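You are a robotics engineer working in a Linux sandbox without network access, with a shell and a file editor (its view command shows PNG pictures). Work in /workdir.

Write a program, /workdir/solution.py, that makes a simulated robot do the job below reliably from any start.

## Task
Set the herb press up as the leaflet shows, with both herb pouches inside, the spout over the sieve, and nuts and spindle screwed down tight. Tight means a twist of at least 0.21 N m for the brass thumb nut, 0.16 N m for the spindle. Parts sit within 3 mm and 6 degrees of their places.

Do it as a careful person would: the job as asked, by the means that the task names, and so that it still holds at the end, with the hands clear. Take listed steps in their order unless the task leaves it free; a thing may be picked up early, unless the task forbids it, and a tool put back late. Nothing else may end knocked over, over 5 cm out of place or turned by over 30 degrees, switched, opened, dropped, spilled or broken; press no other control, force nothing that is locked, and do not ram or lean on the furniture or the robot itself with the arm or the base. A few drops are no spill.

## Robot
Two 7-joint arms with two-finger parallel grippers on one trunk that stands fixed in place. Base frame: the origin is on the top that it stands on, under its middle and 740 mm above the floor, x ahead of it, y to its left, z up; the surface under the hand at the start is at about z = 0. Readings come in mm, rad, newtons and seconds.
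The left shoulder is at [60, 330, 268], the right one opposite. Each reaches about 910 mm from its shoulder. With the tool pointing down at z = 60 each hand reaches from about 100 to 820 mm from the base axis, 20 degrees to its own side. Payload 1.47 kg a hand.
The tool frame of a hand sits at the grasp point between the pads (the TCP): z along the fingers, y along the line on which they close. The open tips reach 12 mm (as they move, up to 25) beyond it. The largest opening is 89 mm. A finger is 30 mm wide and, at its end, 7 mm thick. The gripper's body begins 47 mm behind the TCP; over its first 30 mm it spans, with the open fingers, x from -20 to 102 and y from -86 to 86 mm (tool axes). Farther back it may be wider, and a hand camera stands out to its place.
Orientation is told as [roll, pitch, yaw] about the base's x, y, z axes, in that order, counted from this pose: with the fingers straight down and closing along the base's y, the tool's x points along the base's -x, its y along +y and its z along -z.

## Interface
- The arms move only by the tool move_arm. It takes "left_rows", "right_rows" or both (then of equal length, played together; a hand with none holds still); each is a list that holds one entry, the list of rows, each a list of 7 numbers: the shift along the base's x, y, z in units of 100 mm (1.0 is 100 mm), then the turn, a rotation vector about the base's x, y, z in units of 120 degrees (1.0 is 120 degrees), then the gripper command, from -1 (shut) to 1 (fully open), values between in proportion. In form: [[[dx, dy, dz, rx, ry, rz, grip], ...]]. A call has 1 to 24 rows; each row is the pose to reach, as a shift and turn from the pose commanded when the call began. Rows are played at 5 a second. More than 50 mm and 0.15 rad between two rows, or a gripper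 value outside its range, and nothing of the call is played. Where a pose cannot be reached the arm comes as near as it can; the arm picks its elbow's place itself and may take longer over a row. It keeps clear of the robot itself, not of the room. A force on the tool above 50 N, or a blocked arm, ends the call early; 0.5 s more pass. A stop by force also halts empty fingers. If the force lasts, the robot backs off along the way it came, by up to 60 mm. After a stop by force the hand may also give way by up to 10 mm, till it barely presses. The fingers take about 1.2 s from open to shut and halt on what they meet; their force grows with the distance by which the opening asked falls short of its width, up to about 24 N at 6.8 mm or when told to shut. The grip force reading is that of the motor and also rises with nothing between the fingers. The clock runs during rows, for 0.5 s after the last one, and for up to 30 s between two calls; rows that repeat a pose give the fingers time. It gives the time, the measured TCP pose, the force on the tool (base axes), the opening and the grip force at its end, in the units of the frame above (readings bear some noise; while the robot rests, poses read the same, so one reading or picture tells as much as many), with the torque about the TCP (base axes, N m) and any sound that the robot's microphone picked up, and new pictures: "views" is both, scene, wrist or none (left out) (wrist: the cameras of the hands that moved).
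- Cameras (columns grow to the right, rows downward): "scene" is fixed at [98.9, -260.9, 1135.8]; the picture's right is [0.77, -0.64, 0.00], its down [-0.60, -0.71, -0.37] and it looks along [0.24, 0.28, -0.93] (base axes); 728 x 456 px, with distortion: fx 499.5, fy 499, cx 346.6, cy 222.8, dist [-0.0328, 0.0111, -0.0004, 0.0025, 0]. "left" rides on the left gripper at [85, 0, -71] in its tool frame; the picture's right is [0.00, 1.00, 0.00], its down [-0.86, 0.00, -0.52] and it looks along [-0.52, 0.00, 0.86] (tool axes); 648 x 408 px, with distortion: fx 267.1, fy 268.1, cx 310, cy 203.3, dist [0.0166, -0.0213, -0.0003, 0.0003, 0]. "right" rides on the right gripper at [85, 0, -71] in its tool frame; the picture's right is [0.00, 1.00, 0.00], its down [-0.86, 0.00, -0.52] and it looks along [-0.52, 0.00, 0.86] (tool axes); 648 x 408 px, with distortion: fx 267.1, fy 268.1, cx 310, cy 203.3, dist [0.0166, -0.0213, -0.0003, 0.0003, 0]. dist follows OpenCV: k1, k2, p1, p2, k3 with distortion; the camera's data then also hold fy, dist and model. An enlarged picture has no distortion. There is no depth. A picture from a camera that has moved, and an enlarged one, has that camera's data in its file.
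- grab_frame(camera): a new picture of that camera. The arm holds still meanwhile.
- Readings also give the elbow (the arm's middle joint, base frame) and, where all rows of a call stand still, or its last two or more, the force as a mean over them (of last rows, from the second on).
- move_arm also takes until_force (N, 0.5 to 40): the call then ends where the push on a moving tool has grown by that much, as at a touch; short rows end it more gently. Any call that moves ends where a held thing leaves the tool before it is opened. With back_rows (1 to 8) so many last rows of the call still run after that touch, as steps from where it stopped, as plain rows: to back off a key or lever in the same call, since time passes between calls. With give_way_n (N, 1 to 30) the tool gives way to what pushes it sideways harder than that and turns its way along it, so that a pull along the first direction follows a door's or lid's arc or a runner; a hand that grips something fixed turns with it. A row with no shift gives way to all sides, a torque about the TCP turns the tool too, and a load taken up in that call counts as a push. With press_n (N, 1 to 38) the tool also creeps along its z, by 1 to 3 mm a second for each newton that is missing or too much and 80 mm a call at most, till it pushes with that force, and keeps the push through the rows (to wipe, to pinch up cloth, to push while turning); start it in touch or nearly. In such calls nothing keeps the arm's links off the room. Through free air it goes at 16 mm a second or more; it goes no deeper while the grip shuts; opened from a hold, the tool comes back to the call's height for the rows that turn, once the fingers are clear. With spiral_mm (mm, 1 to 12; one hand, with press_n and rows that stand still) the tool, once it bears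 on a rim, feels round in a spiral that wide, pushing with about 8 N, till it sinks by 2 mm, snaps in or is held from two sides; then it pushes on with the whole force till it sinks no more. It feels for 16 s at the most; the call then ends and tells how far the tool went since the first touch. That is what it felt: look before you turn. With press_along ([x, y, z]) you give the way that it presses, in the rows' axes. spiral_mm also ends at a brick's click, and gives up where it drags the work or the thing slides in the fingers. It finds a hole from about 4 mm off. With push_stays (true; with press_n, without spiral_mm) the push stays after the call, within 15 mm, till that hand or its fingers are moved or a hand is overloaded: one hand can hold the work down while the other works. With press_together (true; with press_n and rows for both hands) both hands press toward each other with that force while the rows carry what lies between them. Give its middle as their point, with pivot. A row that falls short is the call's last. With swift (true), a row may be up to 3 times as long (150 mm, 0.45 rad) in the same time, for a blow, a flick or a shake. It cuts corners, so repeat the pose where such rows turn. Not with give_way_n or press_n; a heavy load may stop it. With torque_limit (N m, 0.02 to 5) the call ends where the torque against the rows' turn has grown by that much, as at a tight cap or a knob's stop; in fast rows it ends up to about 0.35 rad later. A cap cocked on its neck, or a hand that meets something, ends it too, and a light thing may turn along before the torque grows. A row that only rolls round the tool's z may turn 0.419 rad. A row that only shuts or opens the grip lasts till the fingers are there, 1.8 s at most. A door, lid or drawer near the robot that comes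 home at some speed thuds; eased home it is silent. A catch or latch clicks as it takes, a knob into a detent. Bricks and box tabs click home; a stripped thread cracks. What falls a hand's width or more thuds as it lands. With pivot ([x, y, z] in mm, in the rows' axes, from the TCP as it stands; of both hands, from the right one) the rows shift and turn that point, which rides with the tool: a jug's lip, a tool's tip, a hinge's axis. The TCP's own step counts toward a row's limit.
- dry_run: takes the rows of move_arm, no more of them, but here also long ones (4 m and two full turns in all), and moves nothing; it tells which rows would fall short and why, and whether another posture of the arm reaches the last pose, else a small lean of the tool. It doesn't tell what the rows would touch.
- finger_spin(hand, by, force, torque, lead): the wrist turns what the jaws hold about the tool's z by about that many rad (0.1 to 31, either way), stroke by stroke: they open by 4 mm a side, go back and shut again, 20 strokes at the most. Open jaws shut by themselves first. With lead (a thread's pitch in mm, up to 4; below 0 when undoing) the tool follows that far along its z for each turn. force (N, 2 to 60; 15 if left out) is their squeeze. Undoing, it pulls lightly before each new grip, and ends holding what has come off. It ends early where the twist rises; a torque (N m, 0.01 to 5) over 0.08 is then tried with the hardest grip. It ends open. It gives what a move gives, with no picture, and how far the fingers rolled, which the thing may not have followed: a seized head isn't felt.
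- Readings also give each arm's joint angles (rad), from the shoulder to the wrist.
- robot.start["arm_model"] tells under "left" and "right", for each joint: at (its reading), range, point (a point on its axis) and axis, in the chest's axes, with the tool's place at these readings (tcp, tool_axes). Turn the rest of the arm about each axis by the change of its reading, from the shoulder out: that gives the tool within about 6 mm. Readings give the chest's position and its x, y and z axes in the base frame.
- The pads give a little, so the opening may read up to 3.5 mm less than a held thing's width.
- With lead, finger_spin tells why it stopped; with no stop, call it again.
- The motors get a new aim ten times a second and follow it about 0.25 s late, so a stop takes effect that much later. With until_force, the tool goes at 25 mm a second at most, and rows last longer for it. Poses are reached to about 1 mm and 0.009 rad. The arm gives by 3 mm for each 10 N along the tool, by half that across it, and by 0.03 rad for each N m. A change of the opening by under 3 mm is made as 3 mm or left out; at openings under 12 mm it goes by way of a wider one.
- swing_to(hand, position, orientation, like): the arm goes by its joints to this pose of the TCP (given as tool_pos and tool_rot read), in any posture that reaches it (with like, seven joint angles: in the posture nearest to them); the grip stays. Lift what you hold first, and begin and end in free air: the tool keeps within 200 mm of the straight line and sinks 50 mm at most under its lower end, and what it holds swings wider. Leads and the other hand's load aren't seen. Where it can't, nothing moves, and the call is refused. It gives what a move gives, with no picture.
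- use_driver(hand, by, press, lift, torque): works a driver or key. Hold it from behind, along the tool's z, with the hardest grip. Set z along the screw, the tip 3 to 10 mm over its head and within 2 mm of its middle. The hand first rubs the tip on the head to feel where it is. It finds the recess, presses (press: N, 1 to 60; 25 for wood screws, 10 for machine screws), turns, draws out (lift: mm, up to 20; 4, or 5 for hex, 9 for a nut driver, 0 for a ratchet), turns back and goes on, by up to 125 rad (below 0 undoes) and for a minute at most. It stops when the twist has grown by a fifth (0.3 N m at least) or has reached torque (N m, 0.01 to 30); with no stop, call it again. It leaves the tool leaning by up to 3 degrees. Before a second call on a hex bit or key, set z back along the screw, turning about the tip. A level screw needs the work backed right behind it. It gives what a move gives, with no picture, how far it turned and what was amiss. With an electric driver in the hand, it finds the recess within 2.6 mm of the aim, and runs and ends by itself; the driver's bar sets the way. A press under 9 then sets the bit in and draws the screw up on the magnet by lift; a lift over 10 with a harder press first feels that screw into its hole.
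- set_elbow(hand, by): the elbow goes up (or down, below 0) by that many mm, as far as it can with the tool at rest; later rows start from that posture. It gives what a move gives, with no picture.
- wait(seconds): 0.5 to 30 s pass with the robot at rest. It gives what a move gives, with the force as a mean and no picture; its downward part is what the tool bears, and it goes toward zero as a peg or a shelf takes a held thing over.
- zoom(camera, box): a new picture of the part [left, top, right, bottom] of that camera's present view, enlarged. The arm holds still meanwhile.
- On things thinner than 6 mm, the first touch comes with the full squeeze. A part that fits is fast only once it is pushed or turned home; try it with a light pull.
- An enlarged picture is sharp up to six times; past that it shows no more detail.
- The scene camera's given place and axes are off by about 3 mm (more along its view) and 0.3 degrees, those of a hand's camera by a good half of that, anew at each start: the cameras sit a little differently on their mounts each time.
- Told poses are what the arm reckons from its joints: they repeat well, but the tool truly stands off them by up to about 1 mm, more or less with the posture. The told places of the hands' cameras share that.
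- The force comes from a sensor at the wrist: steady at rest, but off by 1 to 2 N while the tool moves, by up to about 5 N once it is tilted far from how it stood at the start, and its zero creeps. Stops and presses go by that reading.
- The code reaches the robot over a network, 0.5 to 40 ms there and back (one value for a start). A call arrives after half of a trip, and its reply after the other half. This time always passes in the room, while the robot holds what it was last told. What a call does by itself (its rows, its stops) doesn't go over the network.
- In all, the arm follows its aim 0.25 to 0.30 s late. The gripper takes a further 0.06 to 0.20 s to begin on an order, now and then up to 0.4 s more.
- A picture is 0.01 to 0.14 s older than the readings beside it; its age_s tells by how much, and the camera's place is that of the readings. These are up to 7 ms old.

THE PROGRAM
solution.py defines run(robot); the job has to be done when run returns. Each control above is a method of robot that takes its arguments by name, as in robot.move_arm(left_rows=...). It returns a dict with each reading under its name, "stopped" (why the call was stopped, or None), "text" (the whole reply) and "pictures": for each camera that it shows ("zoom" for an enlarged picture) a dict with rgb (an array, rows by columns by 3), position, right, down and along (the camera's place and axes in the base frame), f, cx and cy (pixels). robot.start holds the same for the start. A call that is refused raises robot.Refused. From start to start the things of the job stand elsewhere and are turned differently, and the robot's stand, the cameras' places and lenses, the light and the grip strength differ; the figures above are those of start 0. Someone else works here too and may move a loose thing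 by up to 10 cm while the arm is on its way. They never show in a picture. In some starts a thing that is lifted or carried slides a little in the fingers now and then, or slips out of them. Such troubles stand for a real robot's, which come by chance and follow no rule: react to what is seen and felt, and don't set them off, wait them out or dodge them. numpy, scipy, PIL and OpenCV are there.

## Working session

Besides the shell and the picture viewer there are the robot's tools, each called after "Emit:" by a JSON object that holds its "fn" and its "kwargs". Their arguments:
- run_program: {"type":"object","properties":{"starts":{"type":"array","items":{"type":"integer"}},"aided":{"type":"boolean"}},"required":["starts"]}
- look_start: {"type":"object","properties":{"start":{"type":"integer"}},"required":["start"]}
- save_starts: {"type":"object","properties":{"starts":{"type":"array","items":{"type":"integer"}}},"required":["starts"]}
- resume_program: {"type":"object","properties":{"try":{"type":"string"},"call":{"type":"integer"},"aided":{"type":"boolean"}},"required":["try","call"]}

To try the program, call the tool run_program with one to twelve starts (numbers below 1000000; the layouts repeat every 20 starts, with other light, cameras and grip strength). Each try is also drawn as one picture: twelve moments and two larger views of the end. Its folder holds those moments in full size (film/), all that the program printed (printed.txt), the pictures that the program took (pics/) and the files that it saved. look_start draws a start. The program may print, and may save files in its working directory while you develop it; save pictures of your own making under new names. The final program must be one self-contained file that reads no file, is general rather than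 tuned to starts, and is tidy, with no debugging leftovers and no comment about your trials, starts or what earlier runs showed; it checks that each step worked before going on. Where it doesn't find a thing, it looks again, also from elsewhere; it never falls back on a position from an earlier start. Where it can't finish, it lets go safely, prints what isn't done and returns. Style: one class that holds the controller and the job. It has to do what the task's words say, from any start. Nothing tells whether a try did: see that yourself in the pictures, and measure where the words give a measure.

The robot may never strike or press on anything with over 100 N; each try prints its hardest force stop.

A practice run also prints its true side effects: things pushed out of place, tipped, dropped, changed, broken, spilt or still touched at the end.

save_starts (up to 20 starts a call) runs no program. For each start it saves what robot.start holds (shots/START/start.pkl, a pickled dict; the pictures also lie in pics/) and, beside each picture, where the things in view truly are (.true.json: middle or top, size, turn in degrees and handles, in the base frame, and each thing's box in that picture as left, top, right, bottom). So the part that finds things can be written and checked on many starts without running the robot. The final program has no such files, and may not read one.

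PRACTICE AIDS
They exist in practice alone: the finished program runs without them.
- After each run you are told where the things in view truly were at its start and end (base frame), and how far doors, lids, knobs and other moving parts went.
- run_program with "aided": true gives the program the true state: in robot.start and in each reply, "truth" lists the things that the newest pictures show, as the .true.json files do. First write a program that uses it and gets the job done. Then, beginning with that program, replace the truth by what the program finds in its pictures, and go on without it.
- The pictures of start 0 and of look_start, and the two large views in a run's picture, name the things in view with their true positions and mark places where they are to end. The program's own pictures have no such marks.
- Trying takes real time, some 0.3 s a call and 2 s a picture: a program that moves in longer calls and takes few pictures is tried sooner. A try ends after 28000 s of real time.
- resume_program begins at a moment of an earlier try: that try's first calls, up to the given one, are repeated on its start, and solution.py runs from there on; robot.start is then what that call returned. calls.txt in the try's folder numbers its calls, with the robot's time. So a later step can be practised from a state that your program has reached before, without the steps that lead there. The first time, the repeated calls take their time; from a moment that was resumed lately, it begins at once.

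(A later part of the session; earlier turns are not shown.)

Emit:
{"fn": "run_program", "kwargs": {"starts": [4,6,12,14], "aided": true}}

```text
start 4: the program ran to its end; ended at 1006 s after 493 calls; force stops 0; side effects: none; picture: runs/011_start4/film.png
truly, at the start (base frame, mm): white beaker middle [513.0, 263.0, 18.0], turned -100.0 degrees; red sieve middle [425.0, 308.0, 11.0], turned -168.0 degrees; drip pan middle [378.0, 213.0, 12.0], turned -88.0 degrees; drain disc middle [506.0, 160.0, 5.0], turned -51.0 degrees; perforated sleeve middle [648.0, 80.0, 31.0], turned -28.0 degrees; herb pouch middle [176.0, -2.0, 10.0], turned -17.0 degrees; herb pouch middle [179.0, 209.0, 10.0], turned 81.0 degrees; white plunger middle [410.0, -277.0, 18.0], turned 74.0 degrees; green crossbar middle [332.0, -394.0, 8.0], turned -158.0 degrees; brass thumb nut middle [486.0, -245.0, 38.0], turned 90.0 degrees; brass thumb nut middle [486.0, -295.0, 38.0], turned 90.0 degrees; spindle middle [143.0, -238.0, 23.0], turned 94.0 degrees; press frame middle [369.0, -60.0, 95.0], turned -90.0 degrees; press leaflet middle [633.0, -316.0, 133.0], turned -88.0 degrees
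truly, at the end (base frame, mm): white beaker middle [317.0, -61.0, 33.0], turned 124.0 degrees; red sieve middle [317.0, -61.0, 52.0], turned 132.0 degrees; drip pan middle [380.0, -61.0, 78.0], turned -87.0 degrees; drain disc middle [397.0, -60.0, 74.0], turned -30.0 degrees; perforated sleeve middle [396.0, -61.0, 101.0], turned 72.0 degrees; herb pouch middle [396.0, -61.0, 109.0], turned -74.0 degrees; herb pouch middle [399.0, -62.0, 89.0], turned 45.0 degrees; white plunger middle [396.0, -62.0, 137.0], turned 94.0 degrees; green crossbar middle [396.0, -61.0, 173.0], turned -90.0 degrees; brass thumb nut middle [396.0, 8.0, 189.0], turned -169.0 degrees; brass thumb nut middle [396.0, -128.0, 189.0], turned -32.0 degrees; spindle middle [219.0, -262.0, 44.0], turned 28.0 degrees; press frame middle [368.0, -60.0, 95.0], turned -90.0 degrees; press leaflet middle [633.0, -316.0, 133.0], turned -88.0 degrees
nut 2: it binds before it is down
nut 2: it binds before it is down
spindle: it slipped while it was lifted
spindle: it was not found
spindle: it was not found
spindle: it was not found
spindle: it was not found
spindle: it was not found
Not done: spindle (it was not found)
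real 4307

start 6: the program ran to its end; ended at 921 s after 400 calls; force stops 0; side effects: none; picture: runs/011_start6/film.png
truly, at the start (base frame, mm): white beaker middle [346.0, 281.0, 18.0], turned -79.0 degrees; red sieve middle [208.0, 30.0, 11.0], turned -28.0 degrees; drip pan middle [335.0, 126.0, 12.0], turned 101.0 degrees; drain disc middle [114.0, 172.0, 5.0], turned 49.0 degrees; perforated sleeve middle [346.0, -221.0, 31.0], turned 95.0 degrees; herb pouch middle [422.0, 289.0, 10.0], turned -87.0 degrees; herb pouch middle [510.0, 159.0, 10.0], turned 177.0 degrees; white plunger middle [192.0, -119.0, 18.0], turned 156.0 degrees; green crossbar middle [304.0, -319.0, 8.0], turned -172.0 degrees; brass thumb nut middle [486.0, -245.0, 38.0], turned 90.0 degrees; brass thumb nut middle [485.0, -295.0, 38.0], turned 97.0 degrees; spindle middle [503.0, -8.0, 23.0], turned 162.0 degrees; press frame middle [369.0, -60.0, 95.0], turned -90.0 degrees; press leaflet middle [637.0, -353.0, 133.0], turned -91.0 degrees
truly, at the end (base frame, mm): white beaker middle [318.0, -60.0, 33.0], turned 81.0 degrees; red sieve middle [317.0, -59.0, 52.0], turned -68.0 degrees; drip pan middle [380.0, -61.0, 78.0], turned -90.0 degrees; perforated sleeve middle [395.0, -62.0, 101.0], turned 115.0 degrees; herb pouch middle [396.0, -61.0, 89.0], turned -148.0 degrees; herb pouch middle [395.0, -64.0, 109.0], turned 157.0 degrees; white plunger middle [395.0, -62.0, 137.0], turned 97.0 degrees; green crossbar middle [395.0, -61.0, 173.0], turned 90.0 degrees; brass thumb nut middle [396.0, 8.0, 189.0], turned 79.0 degrees; brass thumb nut middle [396.0, -128.0, 189.0], turned -179.0 degrees; spindle middle [501.0, -9.0, 23.0], turned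 166.0 degrees; stepped side middle [351.0, -689.0, 76.0], turned 0.0 degrees; yellow price strip middle [291.0, -685.0, 22.0], turned -90.0 degrees; stepped side middle [421.0, -689.0, 76.0], turned 0.0 degrees; blue header sign middle [491.0, -685.0, 47.0], turned -90.0 degrees; display plinth middle [366.0, -970.0, 10.0], turned -90.0 degrees
nut 1: it binds before it is down
spindle: the fingers met something on the way down
spindle: the fingers met something beside it
spindle: the fingers met something beside it
spindle: the fingers met something on the way down
spindle: the fingers met something beside it
spindle: the fingers met something beside it
Not done: spindle (the fingers met something beside it)
real 4029

start 12: the program ran to its end; ended at 468 s after 325 calls; force stops 0; side effects: none; picture: runs/011_start12/film.png
truly, at the start (base frame, mm): white beaker middle [674.0, 48.0, 18.0], turned 86.0 degrees; red sieve middle [272.0, 204.0, 11.0], turned -32.0 degrees; drip pan middle [395.0, 99.0, 12.0], turned -83.0 degrees; drain disc middle [123.0, 148.0, 5.0], turned 127.0 degrees; perforated sleeve middle [524.0, 27.0, 31.0], turned 142.0 degrees; herb pouch middle [353.0, 275.0, 10.0], turned -149.0 degrees; herb pouch middle [612.0, 245.0, 10.0], turned 29.0 degrees; white plunger middle [284.0, -223.0, 18.0], turned -113.0 degrees; green crossbar middle [350.0, -317.0, 8.0], turned 17.0 degrees; brass thumb nut middle [486.0, -245.0, 38.0], turned 90.0 degrees; brass thumb nut middle [486.0, -295.0, 38.0], turned 90.0 degrees; spindle middle [486.0, -350.0, 48.0], turned 90.0 degrees; press frame middle [369.0, -60.0, 95.0], turned -90.0 degrees; press leaflet middle [648.0, -320.0, 133.0], turned -91.0 degrees
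truly, at the end (base frame, mm): white beaker middle [318.0, -60.0, 33.0], turned 46.0 degrees; red sieve middle [319.0, -60.0, 52.0], turned 27.0 degrees; drip pan middle [381.0, -61.0, 78.0], turned -88.0 degrees; perforated sleeve middle [398.0, -61.0, 101.0], turned 82.0 degrees; herb pouch middle [396.0, -59.0, 89.0], turned 151.0 degrees; herb pouch middle [398.0, -63.0, 109.0], turned 35.0 degrees; white plunger middle [284.0, -223.0, 18.0], turned -113.0 degrees; green crossbar middle [350.0, -317.0, 8.0], turned 17.0 degrees; brass thumb nut middle [486.0, -245.0, 38.0], turned 90.0 degrees; brass thumb nut middle [486.0, -295.0, 38.0], turned 90.0 degrees; spindle middle [486.0, -350.0, 48.0], turned 90.0 degrees; press frame middle [369.0, -60.0, 95.0], turned -90.0 degrees; press leaflet middle [648.0, -320.0, 133.0], turned -91.0 degrees
pouch 2: it does not sit right
pouch 2: the fingers did not close on it
pouch 2: it was not found
pouch 2: it was not found
pouch 2: it was not found
pouch 2: it was not found
Not done: pouch 2, plunger, crossbar, nut 1, nut 2, spindle (it was not found)
real 1590

start 14: the program ran to its end; ended at 614 s after 318 calls; force stops 0; side effects: none; picture: runs/011_start14/film.png
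truly, at the start (base frame, mm): white beaker middle [255.0, 230.0, 18.0], turned -109.0 degrees; red sieve middle [164.0, -18.0, 11.0], turned 168.0 degrees; drip pan middle [362.0, 171.0, 12.0], turned -10.0 degrees; drain disc middle [486.0, 253.0, 5.0], turned 63.0 degrees; perforated sleeve middle [583.0, -34.0, 31.0], turned -24.0 degrees; herb pouch middle [563.0, 127.0, 10.0], turned -142.0 degrees; herb pouch middle [515.0, 342.0, 10.0], turned -99.0 degrees; white plunger middle [285.0, -255.0, 18.0], turned -1.0 degrees; green crossbar middle [400.0, -320.0, 8.0], turned 100.0 degrees; brass thumb nut middle [486.0, -245.0, 38.0], turned 90.0 degrees; brass thumb nut middle [486.0, -295.0, 38.0], turned 90.0 degrees; spindle middle [483.0, -500.0, 23.0], turned -105.0 degrees; press frame middle [369.0, -60.0, 95.0], turned -90.0 degrees
truly, at the end (base frame, mm): white beaker middle [317.0, -60.0, 33.0], turned 31.0 degrees; red sieve middle [318.0, -60.0, 52.0], turned 128.0 degrees; drip pan middle [381.0, -60.0, 78.0], turned -83.0 degrees; drain disc middle [397.0, -58.0, 74.0], turned 18.0 degrees; perforated sleeve middle [397.0, -57.0, 101.0], turned -171.0 degrees; herb pouch middle [397.0, -55.0, 89.0], turned -150.0 degrees; herb pouch middle [399.0, -56.0, 109.0], turned -176.0 degrees; white plunger middle [397.0, -57.0, 137.0], turned 59.0 degrees; green crossbar middle [397.0, -59.0, 173.0], turned 90.0 degrees; brass thumb nut middle [486.0, -245.0, 38.0], turned 90.0 degrees; brass thumb nut middle [396.0, -128.0, 189.0], turned 179.0 degrees; spindle middle [483.0, -500.0, 23.0], turned -105.0 degrees; press leaflet middle [643.0, -325.0, 133.0], turned -89.0 degrees; stepped side middle [421.0, -689.0, 76.0], turned 0.0 degrees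; blue header sign middle [491.0, -685.0, 47.0], turned -90.0 degrees; stepped side middle [351.0, -689.0, 76.0], turned 0.0 degrees
sleeve: the right arm was stopped on its way
nut 1: it binds before it is down
nut 1: it binds before it is down
nut 1: it binds before it is down
Not done: nut 1, nut 2, spindle (it binds before it is down)
real 2816
```

```bash
cd /workdir; grep -v '\[shot' runs/011_start4/log.txt | cut -c1-230 | sed -n '1,400p' | grep -v found | head -150
```

```text
20 calibrated left [396.27 -61.71   0.02] [-0.18 -0.05  0.11] [0.82 0.83 0.83]
20 mount [-1.57 -3.02  3.46] [0.1  0.13 0.09]
34 calibrated right [395.73 -60.35   0.02] [-0.11 -0.03  0.01] [0.85 0.8  0.87]
34 mount [ 0.03 -1.48 -1.42] [0.01 0.12 0.08]
34 STEP beaker
34 take beaker left 39 13 frame [ 0.15  0.11  0.    2.24  0.    0.79 -0.55] [ 1.02  0.19  0.    2.27  0.    0.68 -2.12]
66    seen [513.42 262.26  -0.73] [-0.73 -1.18 -0.72] 0.0 0.9
71    seen [513.11 262.59  -0.8 ] [-0.3   0.33 -0.07] 0.001 0.81
73    grip 44.0 26.7 [0.  0.1 0.4] [-0.23 -0.35  0.49]
74    lifted 44.0 26.9 [ 0.   0.1 -0.2]
83    load [-1.23 -0.28 -1.27] [ 0.01 -0.69 -0.  ] 0.86 0.86
83    frame [ 0.84 -0.44  0.1 ] 0.76
86   call move_arm stopped in row 10 (left hand): the force on the tool changed by as much as was asked; the commanded pose now lies on the row's line, as far along as the tool go
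88    down [ 0.47 -0.66  0.15] [0.  0.3 0.5] 43.6
91    let go 54.8 [0.  0.1 0. ]
91    frame [ 0.36 -0.38  0.31] 0.77
91    seated beaker [ 0.07 -0.84 -0.09] [ 0.02 -0.09 -0.  ] 0.88
91 STEP sieve
92 take sieve left 37 18 frame [ 0.06 -0.16  0.    2.58  0.    0.72 -2.03] [ 1.02  0.14  0.    2.25  0.    0.76 -2.13]
100    seen [425.09 307.07  -0.25] [-0.42 -0.85 -0.26] 0.0 0.87
105    seen [425.24 306.9   -0.63] [ 0.15 -0.17 -0.38] 0.001 0.81
108    grip 46.9 27.2 [0.1 0.4 0.4] [-0.78 -0.16 -0.03]
109    lifted 46.9 26.9 [0.1 0.  0.2]
115    load [-0.7  -0.23 -0.37] [ 0.04 -0.18  0.  ] 0.8 0.8
115    frame [-0.67  0.94 -0.15] 0.79
115    beaker [-79.49  -0.84  14.42] 0.67
119   call move_arm stopped in row 15 (left hand): the force on the tool changed by as much as was asked; the commanded pose now lies on the row's line, as far along as the tool go
123    down [ 0.48 -0.43 -0.01] [-0.2 -0.1  0.7] 46.9
126    let go 57.6 [-0.1  0.2  0.1]
126    frame [ 0.43 -0.66  0.36] 0.78
126    seated sieve [-0.68 -0.89 -0.03] [ 0.04  0.01 -0.  ] 0.85
126 STEP pan
126 take pan left 34 6 frame [ 0.3  -0.07  0.    2.47  0.    0.73 -1.28] [ 0.8   0.36  0.    1.88  0.    0.91 -0.77]
132    seen [394.08 212.27  -0.57] [-0.42 -0.9  -0.53] 0.0 0.64
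137    seen [393.82 212.25  -0.9 ] [-0.26 -0.02 -0.33] 0.001 0.71
139    grip 5.9 27.7 [ 0.2 -0.2  0.2] [-0.16 -0.19  0.24]
140    lifted 5.9 27.5 [ 0.   0.1 -1.5]
146    load [ 0.45 -1.87 -0.63] [ 0.16 -0.14 -0.28] 0.6 0.61
146    frame [-0.94 -0.14 -0.25] 0.74
150   call move_arm stopped in row 10 (left hand): the force on the tool changed by as much as was asked; the commanded pose now lies on the row's line, as far along as the tool go
152    down [ 0.58 -0.22  0.33] [ 0.4 -0.2  0.2] 5.9
155    let go 16.7 [-0.1  0.   0.1]
155    frame [ 0.27  0.27 -0.11] 0.82
155    seated pan [ 0.23  1.42 -0.11] [ 0.09  0.08 -0.35] 0.64
155 STEP disc
155 take disc left 52 12 frame [ 0.36  0.19  0.    2.18  0.    0.77 -1.03] [ 0.86  0.27  0.    2.01  0.    0.86 -0.18]
162    seen [506.05 159.06  -1.09] [ 0.56 -1.43 -0.97] 0.0 0.78
167    seen [505.9  159.26  -0.88] [-0.16  0.21  0.2 ] 0.0 0.81
169    grip 48.8 26.9 [0.  0.2 0.1] [0.15 0.44 0.92]
170    lifted 48.8 27.1 [ 0.1 -0.1 -0.2]
176    load [-1.   -0.23 -0.24] [-0.03 -0.2   0.  ] 0.87 0.87
176    frame [ 0.   -0.16  0.17] 0.79
176    pan [-0.21 -1.33 65.44] 0.74
179   call move_arm stopped in row 8 (left hand): the force on the tool changed by as much as was asked; the commanded pose now lies on the row's line, as far along as the tool got
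181    down [-0.41  0.24  2.38] [-0.1  0.2 -0.1] 48.8
184    load [-0.01 -0.01 -0.01] [-0.   -0.08  0.  ] 0.86 0.86
184    frame [-0.13 -0.01  0.16] 0.8
184    pan [-0.1  -1.44 65.42] 0.73
189    down [-0.07  0.55  0.2 ] [ 0.1  0.3 -0.2] 48.8
192    let go 52.8 [0.3 0.2 0. ]
192    frame [ 0.2  -0.22  0.11] 0.79
192    seated disc [ 0.06 -1.65 -0.22] [0.08 0.01 0.  ] 0.84
192 STEP sleeve
192 take sleeve left 37 19 frame [ 0.4   0.66  0.    1.36  0.    1.12 -2.39] [ 0.86  0.22  0.    1.97  0.    0.96 -0.18]
197    seen [647.85  78.76   0.52] [-1.08 -1.73  0.46] 0.001 0.76
202    seen [647.9   78.56  -0.08] [ 0.05 -0.2  -0.61] 0.003 0.76
204    grip 58.1 27.8 [0.3 0.4 0.3] [0.23 0.23 0.44]
206    lifted 58.1 26.8 [ 0.   0.  -0.8]
211    load [-0.11 -0.19 -0.2 ] [-0.03 -0.06  0.  ] 0.75 0.75
211    frame [-0.59  0.45 -0.54] 0.76
211    disc [ 2.39 -3.97 68.58] 0.65
214   call move_arm stopped in row 5 (left hand): the force on the tool changed by as much as was asked; the commanded pose now lies on the row's line, as far along as the tool got
215    down [ 0.78 -0.52 10.86] [ 0.2 -0.1  0.3] 58.1
218    load [-0.24 -0.08  0.01] [ 0.09 -0.32  0.  ] 0.78 0.78
218    frame [ 0.39 -0.4  -0.17] 0.75
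218    disc [ 1.66 -4.   68.58] 0.56
221   call move_arm stopped in row 6 (left hand): the force on the tool changed by as much as was asked; the commanded pose now lies on the row's line, as far along as the tool got
222    down [ 0.16 -0.63 10.48] [-0.1  0.4  0.6] 58.1
222   call move_arm stopped in row 2 (left hand): it sank and bears again, or is held from two sides; the commanded pose is now the measured one
228    spiral [0.76 1.97 2.48]
231    let go 69.3 [ 0.   0.4 -0.3]
231    frame [ 0.11  0.08 -0.45] 0.8
231    seated sleeve [ 1.62 -1.01  1.44] [ 0.09 -0.01  0.  ] 0.84
231 STEP pouch 1
231 take pouch 1 left 30 36 None [ 0.76 -0.41  0.    2.78  0.03  1.28  0.04] [ 0.51  0.54  0.    1.62 -0.13  1.47 -0.23]
240    seen [179.79 208.07   0.05] [0.26 0.32 0.05] 0.0 0.69
246    seen [177.93 210.    -0.22] [-1.86  1.94 -0.27] 0.0 0.53
248    grip 45.5 11.1 [0.  0.1 0.1] [-1.55  2.    0.33]
250    lifted 45.5 11.2 [-0.1  0.2 -0.3]
253    load [-0.62 -0.26  0.17] [ 0.03 -1.43 -0.02] 0.61 0.62
256   call move_arm stopped in row 24 (left hand): the force on the tool changed by as much as was asked; the commanded pose now lies on the row's line, as far along as the tool go
261    down [-0.08 -0.27 -0.16] [0.  0.1 0.5] 45.5
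264    let go 56.3 [ 0.1  0.1 -0.3]
264 take pouch 1 left 57 29 frame [ 0.44  0.18  0.    2.19 -0.    0.78 -0.69] [ 0.86  0.19  0.    1.93  0.    1.02 -0.88]
267    seen [491.59 126.2    0.39] [ 1.7  -3.1   0.55] 0.002 0.76
272    seen [491.9  125.8    0.05] [ 0.32 -0.39 -0.34] 0.003 0.69
274    grip 45.5 12.5 [-0.1  0.1  0.6] [ 0.08 -0.02  0.55]
275    lifted 45.5 12.5 [-0.3  0.3 -0.5]
280    load [-4.51 -0.25  3.33] [-0.13 -4.32 -0.01] 0.64 0.64
280    frame [0.28 0.03 0.  ] 0.78
280    sleeve [ 1.34 -1.11 70.2 ] 0.8
286    down [ 0.15 -0.02 -0.76] [ 0.   0.4 -0.4] 45.5
289    let go 56.3 [-0.2  0.2 -0.3]
289    frame [-0.1  0.1 -0.4] 0.77
289    seated pouch 1 [1.92 0.73 0.04] [-0.01  0.06 -0.  ] 0.63
289 STEP pouch 2
289 take pouch 2 right 37 29 frame [ 1.23 -0.21  0.    2.64  0.    0.71  1.93] [ 0.68 -0.08  0.    2.26  0.    0.97  2.42]
297    seen [176.43  -3.21   0.29] [ 0.61 -1.04  0.25] 0.0 0.69
302    seen [177.05  -3.27   0.29] [ 0.61 -0.05 -0.  ] 0.0 0.64
304    grip 45.1 10.2 [0.2 0.  0.2] [-0.13  0.02 -0.05]
306    lifted 45.1 10.0 [ 0.2 -0.2 -0.4]
311    load [-8.06 -1.2   6.  ] [ 0.14 -7.21 -0.  ] 0.55 0.55
311    frame [-0.46  0.84 -0.12] 0.77
311    sleeve [ 1.34 -1.76 70.28] 0.73
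317    down [0.01 0.42 0.18] [ 0.1  0.  -0.2] 45.1
319    let go 56.3 [ 0.2  0.2 -0.1]
319    frame [-0.03 -0.02 -0.02] 0.81
319    seated pouch 2 [ 0.46 -2.75  0.18] [-0.07 -0.05  0.  ] 0.81
319 STEP plunger
319 take plunger right 23 36 frame [ 0.15 -0.23  0.    2.61  0.    0.76  2.6 ] [ 0.68 -0.1   0.    2.23  0.    1.    2.77]
325    seen [ 409.21 -276.89   -0.39] [-0.36 -0.4  -0.4 ] 0.0 0.76
330    seen [ 409.31 -276.95   -0.39] [ 0.1  -0.06 -0.  ] 0.0 0.62
332    grip 21.6 28.0 [0.2 0.5 0.1] [-0.21 -0.01 -0.07]
333    lifted 21.6 27.9 [ 0.1  0.3 -0.4]
339    load [-0.59 -0.47 -0.36] [0.3  0.22 0.  ] 0.72 0.72
339    frame [-0.09  0.01 -0.13] 0.8
339    sleeve [ 1.19 -1.54 70.25] 0.7
342   call move_arm stopped in row 16 (right hand): the force on the tool changed by as much as was asked; the commanded pose now lies on the row's line, as far along as the tool g
346    down [ 0.12 -0.01  1.1 ] [0.5 0.4 0.2] 21.6
348    let go 32.3 [ 0.2  0.2 -0.3]
348    frame [ 0.1  -0.17  0.11] 0.8
348    seated plunger [ 0.7  -2.22  0.46] [ 0.85 -0.44 -0.  ] 0.74
348 STEP crossbar
348 take crossbar right 49 48 frame [ 0.18 -0.51 -0.45  2.86 -0.31  0.78  2.75] [ 0.62 -0.02  0.    2.02  0.    1.14  2.19]
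354    seen [ 332.12 -393.36   -0.15] [ 0.31  0.26 -0.11] 0.0 0.88
359    seen [ 332.55 -393.36   -0.36] [ 0.43 -0.   -0.21] 0.001 0.86
361    grip 27.9 27.7 [-0.1 -0.1  0. ] [-0.03  0.36  0.47]
362    lifted 27.9 28.3 [ 0.4  0.1 -2.1]
366    load [ 0.2  -0.62 -0.4 ] [0.01 0.25 0.13] 0.84 0.83
366    frame [ 0.37 -0.52  0.26] 0.77
370   call move_arm stopped in row 24 (right hand): the force on the tool changed by as much as was asked; the commanded pose now lies on the row's line, as far along as the tool g
375    down [-0.25  0.46 -0.52] [ 0.2  0.2 -1.8] 27.9
377    let go 38.7 [ 0.2  0.1 -0.4]
377    frame [-0.34  0.27  0.2 ] 0.77
377    seated crossbar [ 0.35 -0.33 -1.03] [-0.48 -0.03 -0.09] 0.86
377 STEP nut 1
377 take nut 1 right 22 17 frame [0.08 0.04 0.   2.37 0.   0.73 1.48] [ 0.54 -0.27  0.    2.28  0.    1.13 -2.6 ]
382    seen [ 485.7  -294.61   29.73] [ 0.38  0.47 -0.25] 0.0 0.71
386    seen [ 485.75 -294.21   29.26] [ 0.05  0.4  -0.47] 0.0 0.77
387    grip 29.7 27.7 [ 0.2  0.4 -0.3] [-0.4   0.21  0.26]
```

```bash
cd /workdir; cat > dev/lg.sh <<'E'
#!/bin/bash
# lg.sh run from-pattern [count]
sed -n "/$2/,\$p" /workdir/runs/$1/log.txt | sed 's/the force on the tool changed by as much.*/touch/; s/call move_arm stopped in //; s/ \+/ /g' | awk '/\[shot/{printf "%s ", $3; next}{print}' | cut -c1-${4:-260} | head -${3:-100}
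E
chmod +x dev/lg.sh; dev/lg.sh 011_start4 'STEP nut 1' 95 330
```

```text
377 STEP nut 1
377 take nut 1 right 22 17 frame [0.08 0.04 0. 2.37 0. 0.73 1.48] [ 0.54 -0.27 0. 2.28 0. 1.13 -2.6 ]
55 382 seen [ 485.7 -294.61 29.73] [ 0.38 0.47 -0.25] 0.0 0.71
56 386 seen [ 485.75 -294.21 29.26] [ 0.05 0.4 -0.47] 0.0 0.77
387 grip 29.7 27.7 [ 0.2 0.4 -0.3] [-0.4 0.21 0.26]
389 lifted 29.7 28.1 [ 0. 0.4 -0.8]
57 397 load [-1.02 -0.54 0.21] [-0.03 0.6 0. ] 0.84 0.83
397 frame [-0.35 0.31 0.05] 0.77
400 row 8 (right hand): touch
402 down [-0.14 -0.14 -0.48] [ 0.9 0.5 -2.1] 29.3
407 turned [ 395.1 -127.38 187.07] 0.017 [-2.7 2.1 3.9] [-0.11, 0.06, 0.01]
413 turned [ 395.48 -128.23 186.46] 2.59 [2.3 0.1 2.4] [-0.04, 0.1, -0.03]
413 row 5 (right hand): touch
414 pulled True [ 395.56 -128.31 186.46] [1. 0.5 0.3]
417 let go 39.2 [ 0. 0.3 -0.2]
58 417 frame [0.39 0.15 0.07] 0.8
417 seated nut 1 [-0.75 -0.58 7.42] [-0.19 0.03 -0. ] 0.61
59 420 frame [-0.12 -0.01 0.05] 0.78
420 seated nut 1 [-0.22 -0.3 6.57] [-0.06 0.25 -0. ] 0.62
485 spun [ 395.1 -128.5 215.2] [0.012, 0.002, 0.867] 44.9 ['chest axes: [[1.0, 0.0, 0.0], [0.0, 1.0, 0.0], [0.0, 0.0, 1.0]]', 'fingers rolled: 15.882', 'strokes: 6']
548 spun [ 394.6 -127. 211.5] [-0.002, 0.0, 0.866] 44.4 ['chest axes: [[1.0, 0.0, 0.0], [0.0, 1.0, 0.0], [0.0, 0.0, 1.0]]', 'fingers rolled: 15.708', 'strokes: 6']
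548 call finger_spin the twist at the wrist rose to the torque asked for
582 spun [ 395.5 -127.8 211.4] [-0.002, -0.002, -2.442] 44.4 ['fingers rolled: 3.176', 'strokes: 4', 'stopped: the twist at the wrist rose to the torque asked for']
586 probe [(29.3, 0.24), 0.44] [-0.1 0.2 -0.2]
60 589 frame [-0.02 0.05 -0.11] 0.78
589 seated nut 1 [0.66 0.32 0.4 ] [0.27 0.09 0. ] 0.71
589 STEP nut 2
589 take nut 2 right 31 17 frame [ 0.2 0.06 0. 2.35 0. 0.74 -0.85] [ 0.79 0.01 0. 1.98 0. 1.15 -2.35]
61 593 seen [ 486.06 -244.7 29.85] [ 1.1 0.62 -0.12] 0.0 0.75
62 597 seen [ 485.44 -245.26 29.38] [-0.62 -0.56 -0.47] 0.0 0.74
598 grip 29.9 28.1 [-0.2 0.3 0.1] [-0.26 0.3 0.64]
600 lifted 29.9 27.6 [-0.2 0.1 -0.8]
63 605 load [-0.55 -0.5 0.24] [-0.01 0.58 0. ] 0.8 0.8
605 frame [-0.11 -0.67 0.18] 0.79
608 row 7 (right hand): touch
610 down [ 0.28 0.27 -0.62] [0.1 0. 0.1] 29.9
616 turned [394.1 8.48 187.06] 0.202 [-3.4 -0.3 4.4] [-0.13, 0.07, 0.04]
621 turned [395.54 8.42 186.27] 2.744 [-0.7 1.6 3.3] [-0.04, 0.03, 0.04]
621 row 3 (right hand): touch
622 pulled True [395.49 8.54 186.27] [-0.4 1.2 0.2]
624 let go 41.1 [-0.2 0.2 -0.1]
64 624 frame [-0.14 0.29 0.08] 0.61
624 seated nut 2 [-0.44 -1.27 7.57] [ 0.22 -0.08 0. ] 0.68
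65 631 frame [ 1.1 -0.61 0.14] 0.74
631 seated nut 2 [-0.31 0.17 5.44] [-0.24 -0.1 0. ] 0.76
700 spun [395.6 7.6 210.3] [0.0, -0.007, -0.347] 44.9 ['chest axes: [[1.0, 0.0, 0.0], [0.0, 1.0, 0.0], [0.0, 0.0, 1.0]]', 'fingers rolled: 17.802', 'strokes: 7']
700 call finger_spin the twist at the wrist rose to the torque asked for
771 spun [395.2 7.3 207. ] [-0.007, 0.018, 0.972] 44.4 ['fingers rolled: 14.626', 'strokes: 7', 'stopped: the twist at the wrist rose to the torque asked for']
783 probe [(29.3, 0.01), 0.28, 0.23, 0.29, 0.29, 0.26, 0.26, 0.3, 0.19] [ 1.2 -1.1 0.1]
66 786 frame [-0.16 0.21 -0.01] 0.73
786 seated nut 2 [-2.18 -2.73 3.28] [-0.14 0.07 0. ] 0.72
786 ERROR nut 2 it binds before it is down
67 788 frame [0.25 0.18 0.02] 0.63
788 seated nut 2 [-1.54 -2.48 2.6 ] [ 0. 0.03 -0. ] 0.71
791 call finger_spin the twist at the wrist rose to the torque asked for
804 spun [394. 5.6 212.6] [0.0, 0.0, 0.967] 44.4 ['fingers rolled: 0.017', 'strokes: 2', 'stopped: the twist at the wrist rose to the torque asked for']
814 probe [(29.3, 0.06), 0.18, 0.21, 0.32, 0.3, 0.27, 0.36] [-0.6 -0.1 0.1]
68 816 frame [ 0.03 -0.08 0.1 ] 0.71
816 seated nut 2 [-2.22 -2.87 3.56] [-0.04 0.07 -0. ] 0.71
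816 ERROR nut 2 it binds before it is down
69 818 frame [ 0.02 -0.13 0.03] 0.78
818 seated nut 2 [-2.73 -2.47 3.68] [-0.07 0.01 0. ] 0.69
822 call finger_spin the twist at the wrist rose to the torque asked for
835 spun [392.5 6.3 213.8] [0.004, 0.0, 0.432] 45.5 ['fingers rolled: 0.017', 'strokes: 2', 'stopped: the twist at the wrist rose to the torque asked for']
841 probe [(29.3, -0.03), 0.1, 0.26, 0.34] [-0.1 0. 0.2]
70 844 frame [ 0.04 -0.05 0.25] 0.78
844 seated nut 2 [-0.44 0.1 -0.48] [0.02 0.1 0. ] 0.68
844 STEP spindle
844 take spindle right 20 27 block [ 0.39 -0.41 0. 2.8 0.18 1.33 0.22] [ 0.38 0.23 0. 2.19 -0.88 1.3 2.45]
71 853 seen [ 101.23 -244.94 19.17] [ 0.66 -3.75 0.45] 1.531 0.64
72 858 seen [ 97.48 -239.83 21.02] [-3.75 5.11 1.85] 1.556 0.8
862 grip 51.9 26.9 [-0.3 -0.2 -0.1] [-2.96 -0.5 -1.09]
862 row 5 (right hand): the held thing left the tool; the commanded pose is now the measured one
863 ERROR spindle it slipped while it was lifted
867 let go 14.1 [-0.4 -0.2 -0.7]
73 74 75 76 77 78 79 80 81 82 83 84 85 86 87 88 89 896 ERROR spindle it was not found
90 91 92 93 94 95 96 97 98 99 100 101 102 103 104 105 924 ERROR spindle it was not found
106 107 108 109 110 111 112 113 114 115 116 117 118 119 120 121 949 ERROR spindle it was not found
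122 123 124 125 126 127 128 129 130 131 132 133 134 135 136 137 974 ERROR spindle it was not found
138 139 140 141 142 143 144 145 146 147 148 149 150 151 152 153 999 ERROR spindle it was not found
154 155 
```

```bash
cd /workdir; dev/lg.sh 011_start14 'STEP pan' 78 300
```

```text
113 STEP pan
113 take pan right 55 6 frame [ 1.06 0.69 0. 1.38 0. 1.06 -1.88] [ 0.62 0.12 0. 2.2 0. 0.82 -0.95]
22 122 seen [364.37 186.46 -0.24] [-0.61 0.59 -0.26] 0.0 0.71
23 128 seen [364.54 186.42 -0.32] [ 0.16 -0.04 -0.08] 0.0 0.69
129 grip 6.0 27.7 [ 0. -0.1 0.1] [ 0.3 0.05 -0.38]
131 lifted 6.0 27.0 [-0.1 0.2 -1.3]
24 138 load [-0.63 1.9 0.44] [-0.12 -0.04 -0.62] 0.62 0.64
138 frame [-0.59 -0.66 -0.06] 0.76
142 row 9 (right hand): touch
144 down [ 0.12 -0.1 -0.21] [-0.3 0.4 0.5] 6.0
147 let go 16.8 [-0.2 0. 0.1]
25 147 frame [0.2 0.1 0.16] 0.76
147 seated pan [-0.31 -0.29 -0.47] [0.02 0.1 0.37] 0.72
147 STEP disc
147 take disc left 43 12 frame [0.18 0.06 0. 2.35 0. 0.73 1.92] [ 1.28 0.3 -0.45 2.01 0.17 0.87 1.79]
26 153 seen [487.25 252.48 -0.7 ] [ 2. -0.45 -0.58] 0.0 0.84
27 158 seen [487.13 252.04 -0.77] [-0.12 -0.44 -0.06] 0.0 0.86
161 grip 48.4 27.2 [0.4 0.2 0.6] [ 0.25 0.42 -0.47]
162 lifted 48.4 26.8 [0.3 0.3 0.1]
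28 168 load [-0.46 -0.11 0.53] [ 0.05 -0.15 0. ] 0.82 0.82
168 frame [ 0.71 -0.18 0.35] 0.78
168 pan [ 0.33 0.24 65.27] 0.76
171 row 8 (left hand): touch
173 down [ 0.97 -0.09 3.34] [0.3 0.2 0.7] 48.0
29 175 load [-0.08 -0.02 0. ] [ 0.21 -0.47 0. ] 0.84 0.84
175 frame [-0.06 0.03 0.31] 0.81
175 pan [ 0.31 0.2 65.31] 0.76
178 row 7 (left hand): touch
180 down [ 0.68 -0.1 3.17] [0.4 0.3 0.5] 48.0
180 row 2 (left hand): it sank and bears again, or is held from two sides; the commanded pose is now the measured one
193 spiral [ 0.28 -1. -1.43]
196 let go 51.6 [0.1 0. 0.2]
30 196 frame [ 0.22 -0.23 0.24] 0.77
196 seated disc [ 0.99 -0.83 -0.38] [ 0.02 -0.11 -0. ] 0.8
196 STEP sleeve
196 take sleeve right 25 19 frame [ 0.52 0.52 0. 1.59 0. 1.03 -1.23] [ 0.67 -0.04 0. 2.29 0. 0.89 -1.42]
31 206 seen [583.43 -32.86 0.83] [0.6 0.49 0.72] 0.001 0.82
32 211 seen [583.44 -32.86 0.08] [ 0.01 0. -0.76] 0.001 0.81
213 grip 56.8 27.5 [0.1 0. 0.2] [-0.01 -0.2 0.23]
214 lifted 56.8 27.3 [ 0. 0. -0.8]
215 call swing_to stopped (right hand): the held thing left the tool; the commanded pose is now the measured one
217 ERROR sleeve the right arm was stopped on its way
220 let go 10.8 [-0.2 -0.2 0.2]
33 224 found sleeve [644.56 -12.81 0.28] 0.74
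224 take sleeve right 28 19 frame [ 0.5 0.77 0. 1.18 0. 1.19 -1.95] [ 0.67 -0.04 0. 2.29 0. 0.89 -1.42]
34 237 seen [644.18 -11.99 0.79] [-0.38 0.82 0.51] 0.001 0.85
35 242 seen [643.97 -11.93 0.02] [-0.22 0.06 -0.77] 0.001 0.84
244 grip 58.0 27.2 [-0.3 0. 0.3] [ 0.06 -0.33 0.27]
245 lifted 58.0 27.3 [-0.4 0.1 -0.8]
36 250 load [-0.44 0.11 0.05] [ 0.19 -0.07 -0. ] 0.78 0.78
250 frame [-0.91 0.38 -0.24] 0.75
250 disc [-0.17 1.69 68.42] 0.64
252 row 6 (right hand): touch
254 down [ 0.53 -0.4 9.91] [-0.1 0.1 -0.7] 58.0
37 257 load [-0.76 0.02 -0.06] [ 0.06 -1.08 -0. ] 0.76 0.76
257 frame [ 0.07 0.29 -0.25] 0.76
257 disc [-0.05 1.67 68.42] 0.61
260 row 6 (right hand): touch
261 down [ 0.22 0.28 10.08] [-0.5 0.4 0.2] 58.0
261 row 2 (right hand): it sank and bears again, or is held from two sides; the commanded pose is now the measured one
266 spiral [0.12 0.88 1.18]
268 let go 69.2 [-0.3 0.2 0.1]
38 268 frame [ 0.12 -0.08 -0.08] 0.76
268 seated sleeve [0.04 2.97 1.67] [-0.09 -0.05 0. ] 0.8
39 270 frame [ 0.11 0.01 -0.13] 0.83
270 seated sleeve [0.48 2.42 1.81] [-0.56 -0.31 0. ] 0.83
270 STEP pouch 1
270 take pouch 1 right 57 29 frame [ 0.74 0.86 0. 1.11 0. 1.17 -0.66] [ 0.68 -0.08 0. 2.25 0. 0.97 -0.72]
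40 274 seen [562.9 128.16 0.73] [0.99 1.38 0.69] 0.0 0.75
41 279 seen [562.87 128.32 0.5 ] [-0.04 0.17 -0.23] 0.0 0.68
281 grip 45.6 10.2 [-0.2 0. 0.6] [-0.1 -0.16 0.4 ]
282 lifted 45.6 9.9 [-0.1 0. -0.1]
42 289 load [-4.21 0.12 2.96] [ 0.42 -1.84 0.03] 0.56 0.56
289 frame [-0.15 0. 0.1 ] 0.82
289 sleeve [ 0.69 2.44 70.58] 0.71
294 down [-0.03 -0.3 0.15] [-0.3 0. -0.1] 45.6
297 let go 56.8 [-0.2 -0.2 -0.1]
43 297 frame [ 0.26 -0.14 -0.03] 0.82
```

```bash
cd /workdir; dev/lg.sh 011_start12 'STEP disc' 70 200
```

```text
155 STEP disc
155 take disc right 18 47 None [1.43 0.09 0. 2.42 0.26 0.36 2.6 ] [1.18 0.18 0. 2.28 0.29 0.41 2.5 ]
26 168 seen [122.92 147.97 -0.6 ] [ 0.09 -1.19 -0.52] 0.0 0.85
27 173 seen [123.1 147.81 -0.54] [ 0.17 -0.16 0.06] 0.0 0.86
176 grip 48.8 21.6 [ 0.8 0.1 -0.1] [-0.1 0.48 0.61]
177 lifted 48.8 21.5 [ 0.6 0.2 -0.8]
28 179 load [-0.87 -0.19 0.29] [-0.05 0.07 0.02] 0.83 0.83
182 row 24 (right hand): touch
188 down [ 0.28 -0.25 -0.46] [ 1. -0.2 0.4] 48.8
190 let go 52.6 [ 0.5 0.1 -0.5]
190 take disc right 50 12 frame [1.19 0.3 0. 2.02 0. 0.82 2.41] [ 0.68 0.02 0. 2.34 -0. 0.79 2.77]
29 195 seen [250.13 149.47 -0.62] [-0.06 -0.49 -0.16] 0.003 0.83
30 200 seen [250.1 149.51 -0.52] [-0.03 0.04 0.1 ] 0.003 0.82
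202 grip 48.4 21.1 [ 0.3 0.6 -0.5] [-0.11 0.09 0.05]
203 lifted 48.4 21.7 [ 0.2 0.2 -1. ]
31 209 load [-0.32 -0.23 0.3 ] [ 0.03 -0.03 -0. ] 0.81 0.81
209 frame [ 0.24 -0.32 0.2 ] 0.82
209 pan [ 0.26 -0.29 65.57] 0.66
214 down [ 0.29 -0.27 -0.01] [ 0. 0.4 -0.2] 48.4
217 let go 52.3 [ 0.7 0.1 -0.9]
32 217 frame [-0.07 0.26 -0.01] 0.83
217 seated disc [ 0.41 -0.76 0.37] [ 0.05 -0.08 0. ] 0.84
217 STEP sleeve
217 take sleeve right 27 19 frame [0.66 0.47 0. 1.67 0. 1. 1.7 ] [ 0.68 -0.04 0. 2.29 -0. 0.89 2.77]
33 222 seen [524.64 26.74 0.62] [0.81 0.06 0.52] 0.001 0.76
34 228 seen [524.87 26.64 0.12] [ 0.23 -0.1 -0.5 ] 0.001 0.72
229 grip 58.1 21.6 [0.1 0.5 0. ] [ 0.15 0.1 -0.26]
231 lifted 58.1 21.6 [ 0. 0.2 -0.7]
35 235 load [-0.54 -0.16 0.13] [-0.11 0.11 -0. ] 0.79 0.79
235 frame [-0.03 -0.16 -0.16] 0.79
235 disc [ 0.46 -0.8 69.17] 0.79
238 row 13 (right hand): touch
241 down [0.52 0.22 1.55] [ 0.2 0.4 -0.1] 58.1
243 let go 69.0 [ 0. 0. -0.4]
36 243 frame [-0.14 0.07 -0.04] 0.82
243 seated sleeve [ 0.57 -0.42 1.78] [ 0.25 0. -0. ] 0.7
243 STEP pouch 1
243 take pouch 1 right 57 34 frame [1.12 0.83 0. 1.16 0. 1.15 2.17] [ 0.68 -0.08 0. 2.25 -0. 0.97 2.77]
37 252 seen [354.08 274.76 0.51] [-0.04 0.25 0.53] 0.0 0.71
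38 257 seen [354.14 274.02 0.36] [ 0.06 -0.74 -0.15] 0.0 0.68
259 grip 46.0 7.9 [ 0.2 0.3 -0.2] [ 0.12 -0.56 0.33]
260 lifted 46.0 7.8 [ 0.1 0. -0.8]
39 264 load [-1.66 -0.19 0.95] [-0.32 1.15 0. ] 0.62 0.62
264 frame [0. 0.06 0.11] 0.84
264 sleeve [ 0.49 -0.63 70.57] 0.71
270 down [0.12 0.41 0.04] [ 0.2 0.3 -0.7] 46.0
272 let go 57.3 [ 0.2 -0.2 -0.6]
40 272 frame [ 0.24 -0.13 0.02] 0.8
272 seated pouch 1 [-0.33 1.09 0.08] [ 0.03 0.02 -0. ] 0.75
272 STEP pouch 2
272 take pouch 2 left 57 34 frame [ 0.55 0.46 -0.45 1.83 0.25 0.91 -2.11] [ 1.28 0.21 -0.45 1.93 0.1 1.03 -1.31]
41 279 seen [611.58 242.78 0.83] [-0.13 -1.94 0.76] 0.0 0.77
42 284 seen [611.6 242.34 0.55] [ 0.02 -0.44 -0.28] 0.0 0.74
286 grip 45.6 8.1 [ 0.5 -0.1 0.3] [-0.08 0.63 0.11]
288 lifted 45.6 7.3 [ 0.3 0. -0.1]
43 292 load [-6.79 -0.2 5.73] [-0.47 -6.16 0. ] 0.67 0.67
292 frame [-0.32 -1.01 -0.14] 0.78
292 sleeve [ 0.54 -0.57 70.56] 0.82
298 down [ 0.48 0.25 -0.27] [0.4 0. 0. ] 45.6
300 let go 56.2 [ 0.4 -0.1 0.1]
44 300 frame [-0.19 0.09 -0.23] 0.79
300 seated pouch 2 [ 0.49 -3.01 0.13] [-0.01 0. 0. ] 0.74
45 302 frame [0.2 0.15 0.17] 0.87
302 seated pouch 2 [ 0.08 -2.82 0.11] [-0.03 0.01 0. ] 0.62
46 304 frame [0.12 0.23 0.35] 0.84
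304 seated pouch 2 [ 0.13 -2.8 -0.03] [-0.04 0.02 0. ] 0.71
304 ERROR pouch 2 it does not sit right
304 take pouch 2 left 20 34 frame [ 0.86 0.21 0. 1.95 0. 0.98 -1.23] [ 0.86 0.19 0. 1.93 -0. 1.02 -1.24]
47 307 seen [396.28 -64.47 97.84] [-0.07 -1.43 0.06] 0.001 0.73
48 310 seen [397.44 -62.82 97.66] [ 1.16 1.65 -0.18] 0.001 0.74
```

```bash
cd /workdir; cat dev/t_nudge.py; ls runs/008_start0; cat runs/008_start0/log.txt 2>/dev/null | cut -c1-200 | head -50; head -c 1500 runs/008_start0/printed.txt
```

```text
def run(robot):
    self=HerbPress(robot)
    cx,cy=[t for t in robot.start['truth'] if t['name']=='press frame'][0]['centre'][:2]
    F=pose(np.eye(3),[cx+27.5,cy,0])
    self.solids['frame']=placed(F,SHAPES['frame'].solids)
    h='right'
    o=self.rate(h,[[pose(yawed(a)@DOWNWARD,[cx+27.5,cy,235])] for a in (-.3,0,.3)],89)[0]
    self.travel(h,o.joints[0]); self.call('wait',seconds=0.5)
    data=[]; cmd=np.zeros(3); t0=self.tool(h)[:3,3]
    def snap(tag):
        p=self.call('zoom',camera=h,box=[190,60,430,212])['pictures']['zoom']
        data.append(dict(pic=p,tool=self.tool(h),cmd=cmd.copy()))
        print(tag,'cmd',cmd,'read',self.tool(h)[:3,3]-t0,'cam',np.array(p['position'])-data[0]['pic']['position'],self.reading[h+'_tool_rot'],self.force(h))
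    snap('0')
    for d in [(.3,0,0)]*5+[(-.3,0,0)]*3+[(0,.3,0)]*5+[(0,-.3,0)]*3:
        self.nudge(h,d,settle=1); cmd+=d; snap('n')
    for d in [(0,0,20),(0,0,-20),(.3,0,0),(0,0,20),(0,0,-20),(0,.3,0),(0,0,20),(0,0,-20)]:
        self.nudge(h,d,settle=1,**(dict(until_force=4) if d[2]<0 else {})); cmd+=d
        if d[2]<0: snap('z')
    print(self.reading['text'])
    dump('data',data)
calls.txt
data.pkl
film
film.png
pics
printed.txt
solution.py
0 cmd [0. 0. 0.] read [0. 0. 0.] cam [0. 0. 0.] [-0.003, 0.002, -0.302] [ 0.1 -0.1 -0.4]
n cmd [0.3 0.  0. ] read [0. 0. 0.] cam [ 0.  -0.1  0. ] [-0.003, 0.002, -0.302] [ 0.  -0.2 -0.1]
n cmd [0.6 0.  0. ] read [0. 0. 0.] cam [ 0.  -0.1  0. ] [-0.003, 0.002, -0.302] [ 0.2 -0.3 -0.3]
n cmd [0.9 0.  0. ] read [0. 0. 0.] cam [ 0.  -0.1  0. ] [-0.003, 0.002, -0.302] [-0.1  0.  -0.3]
n cmd [1.2 0.  0. ] read [ 1.6  0.1 -0.2] cam [1.8 0.2 0. ] [-0.003, 0.002, -0.304] [ 0.6  0.  -0.4]
n cmd [1.5 0.  0. ] read [ 1.5  0.1 -0.2] cam [ 1.6  0.3 -0.1] [-0.003, 0.002, -0.302] [ 0.2  0.  -0.4]
n cmd [1.2 0.  0. ] read [ 1.5  0.1 -0.2] cam [ 1.6  0.3 -0.1] [-0.003, 0.002, -0.302] [ 0.6  0.  -0.2]
n cmd [0.9 0.  0. ] read [-0.1  0.  -0.2] cam [-0.1  0.1 -0.3] [-0.003, 0.002, -0.302] [ 0.   0.  -0.1]
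n cmd [0.6 0.  0. ] read [ 0.   0.  -0.2] cam [ 0.   0.1 -0.2] [-0.003, 0.002, -0.302] [ 0.   0.1 -0.2]
n cmd [0.6 0.3 0. ] read [ 0.   0.  -0.2] cam [ 0.   0.1 -0.2] [-0.003, 0.002, -0.302] [ 0.3 -0.1 -0.1]
n cmd [0.6 0.6 0. ] read [ 0.6  1.  -0.3] cam [ 0.7  0.8 -0.3] [-0.003, 0.002, -0.302] [ 0.2 -0.1 -0.3]
n cmd [0.6 0.9 0. ] read [ 0.6  0.9 -0.4] cam [ 0.6  0.8 -0.3] [-0.003, 0.002, -0.302] [ 0.2 -0.1 -0.4]
n cmd [0.6 1.2 0. ] read [-0.2  1.3 -0.2] cam [-0.2  1.3  0. ] [-0.003, 0.002, -0.302] [-0.2  0.4 -0.5]
n cmd [0.6 1.5 0. ] read [-0.2  1.3 -0.2] cam [-0.1  1.3  0. ] [-0.003, 0.002, -0.302] [-0.1  0.4 -0.3]
n cmd [0.6 1.2 0. ] read [-0.2  1.3 -0.2] cam [-0.1  1.3  0. ] [-0.003, 0.002, -
```

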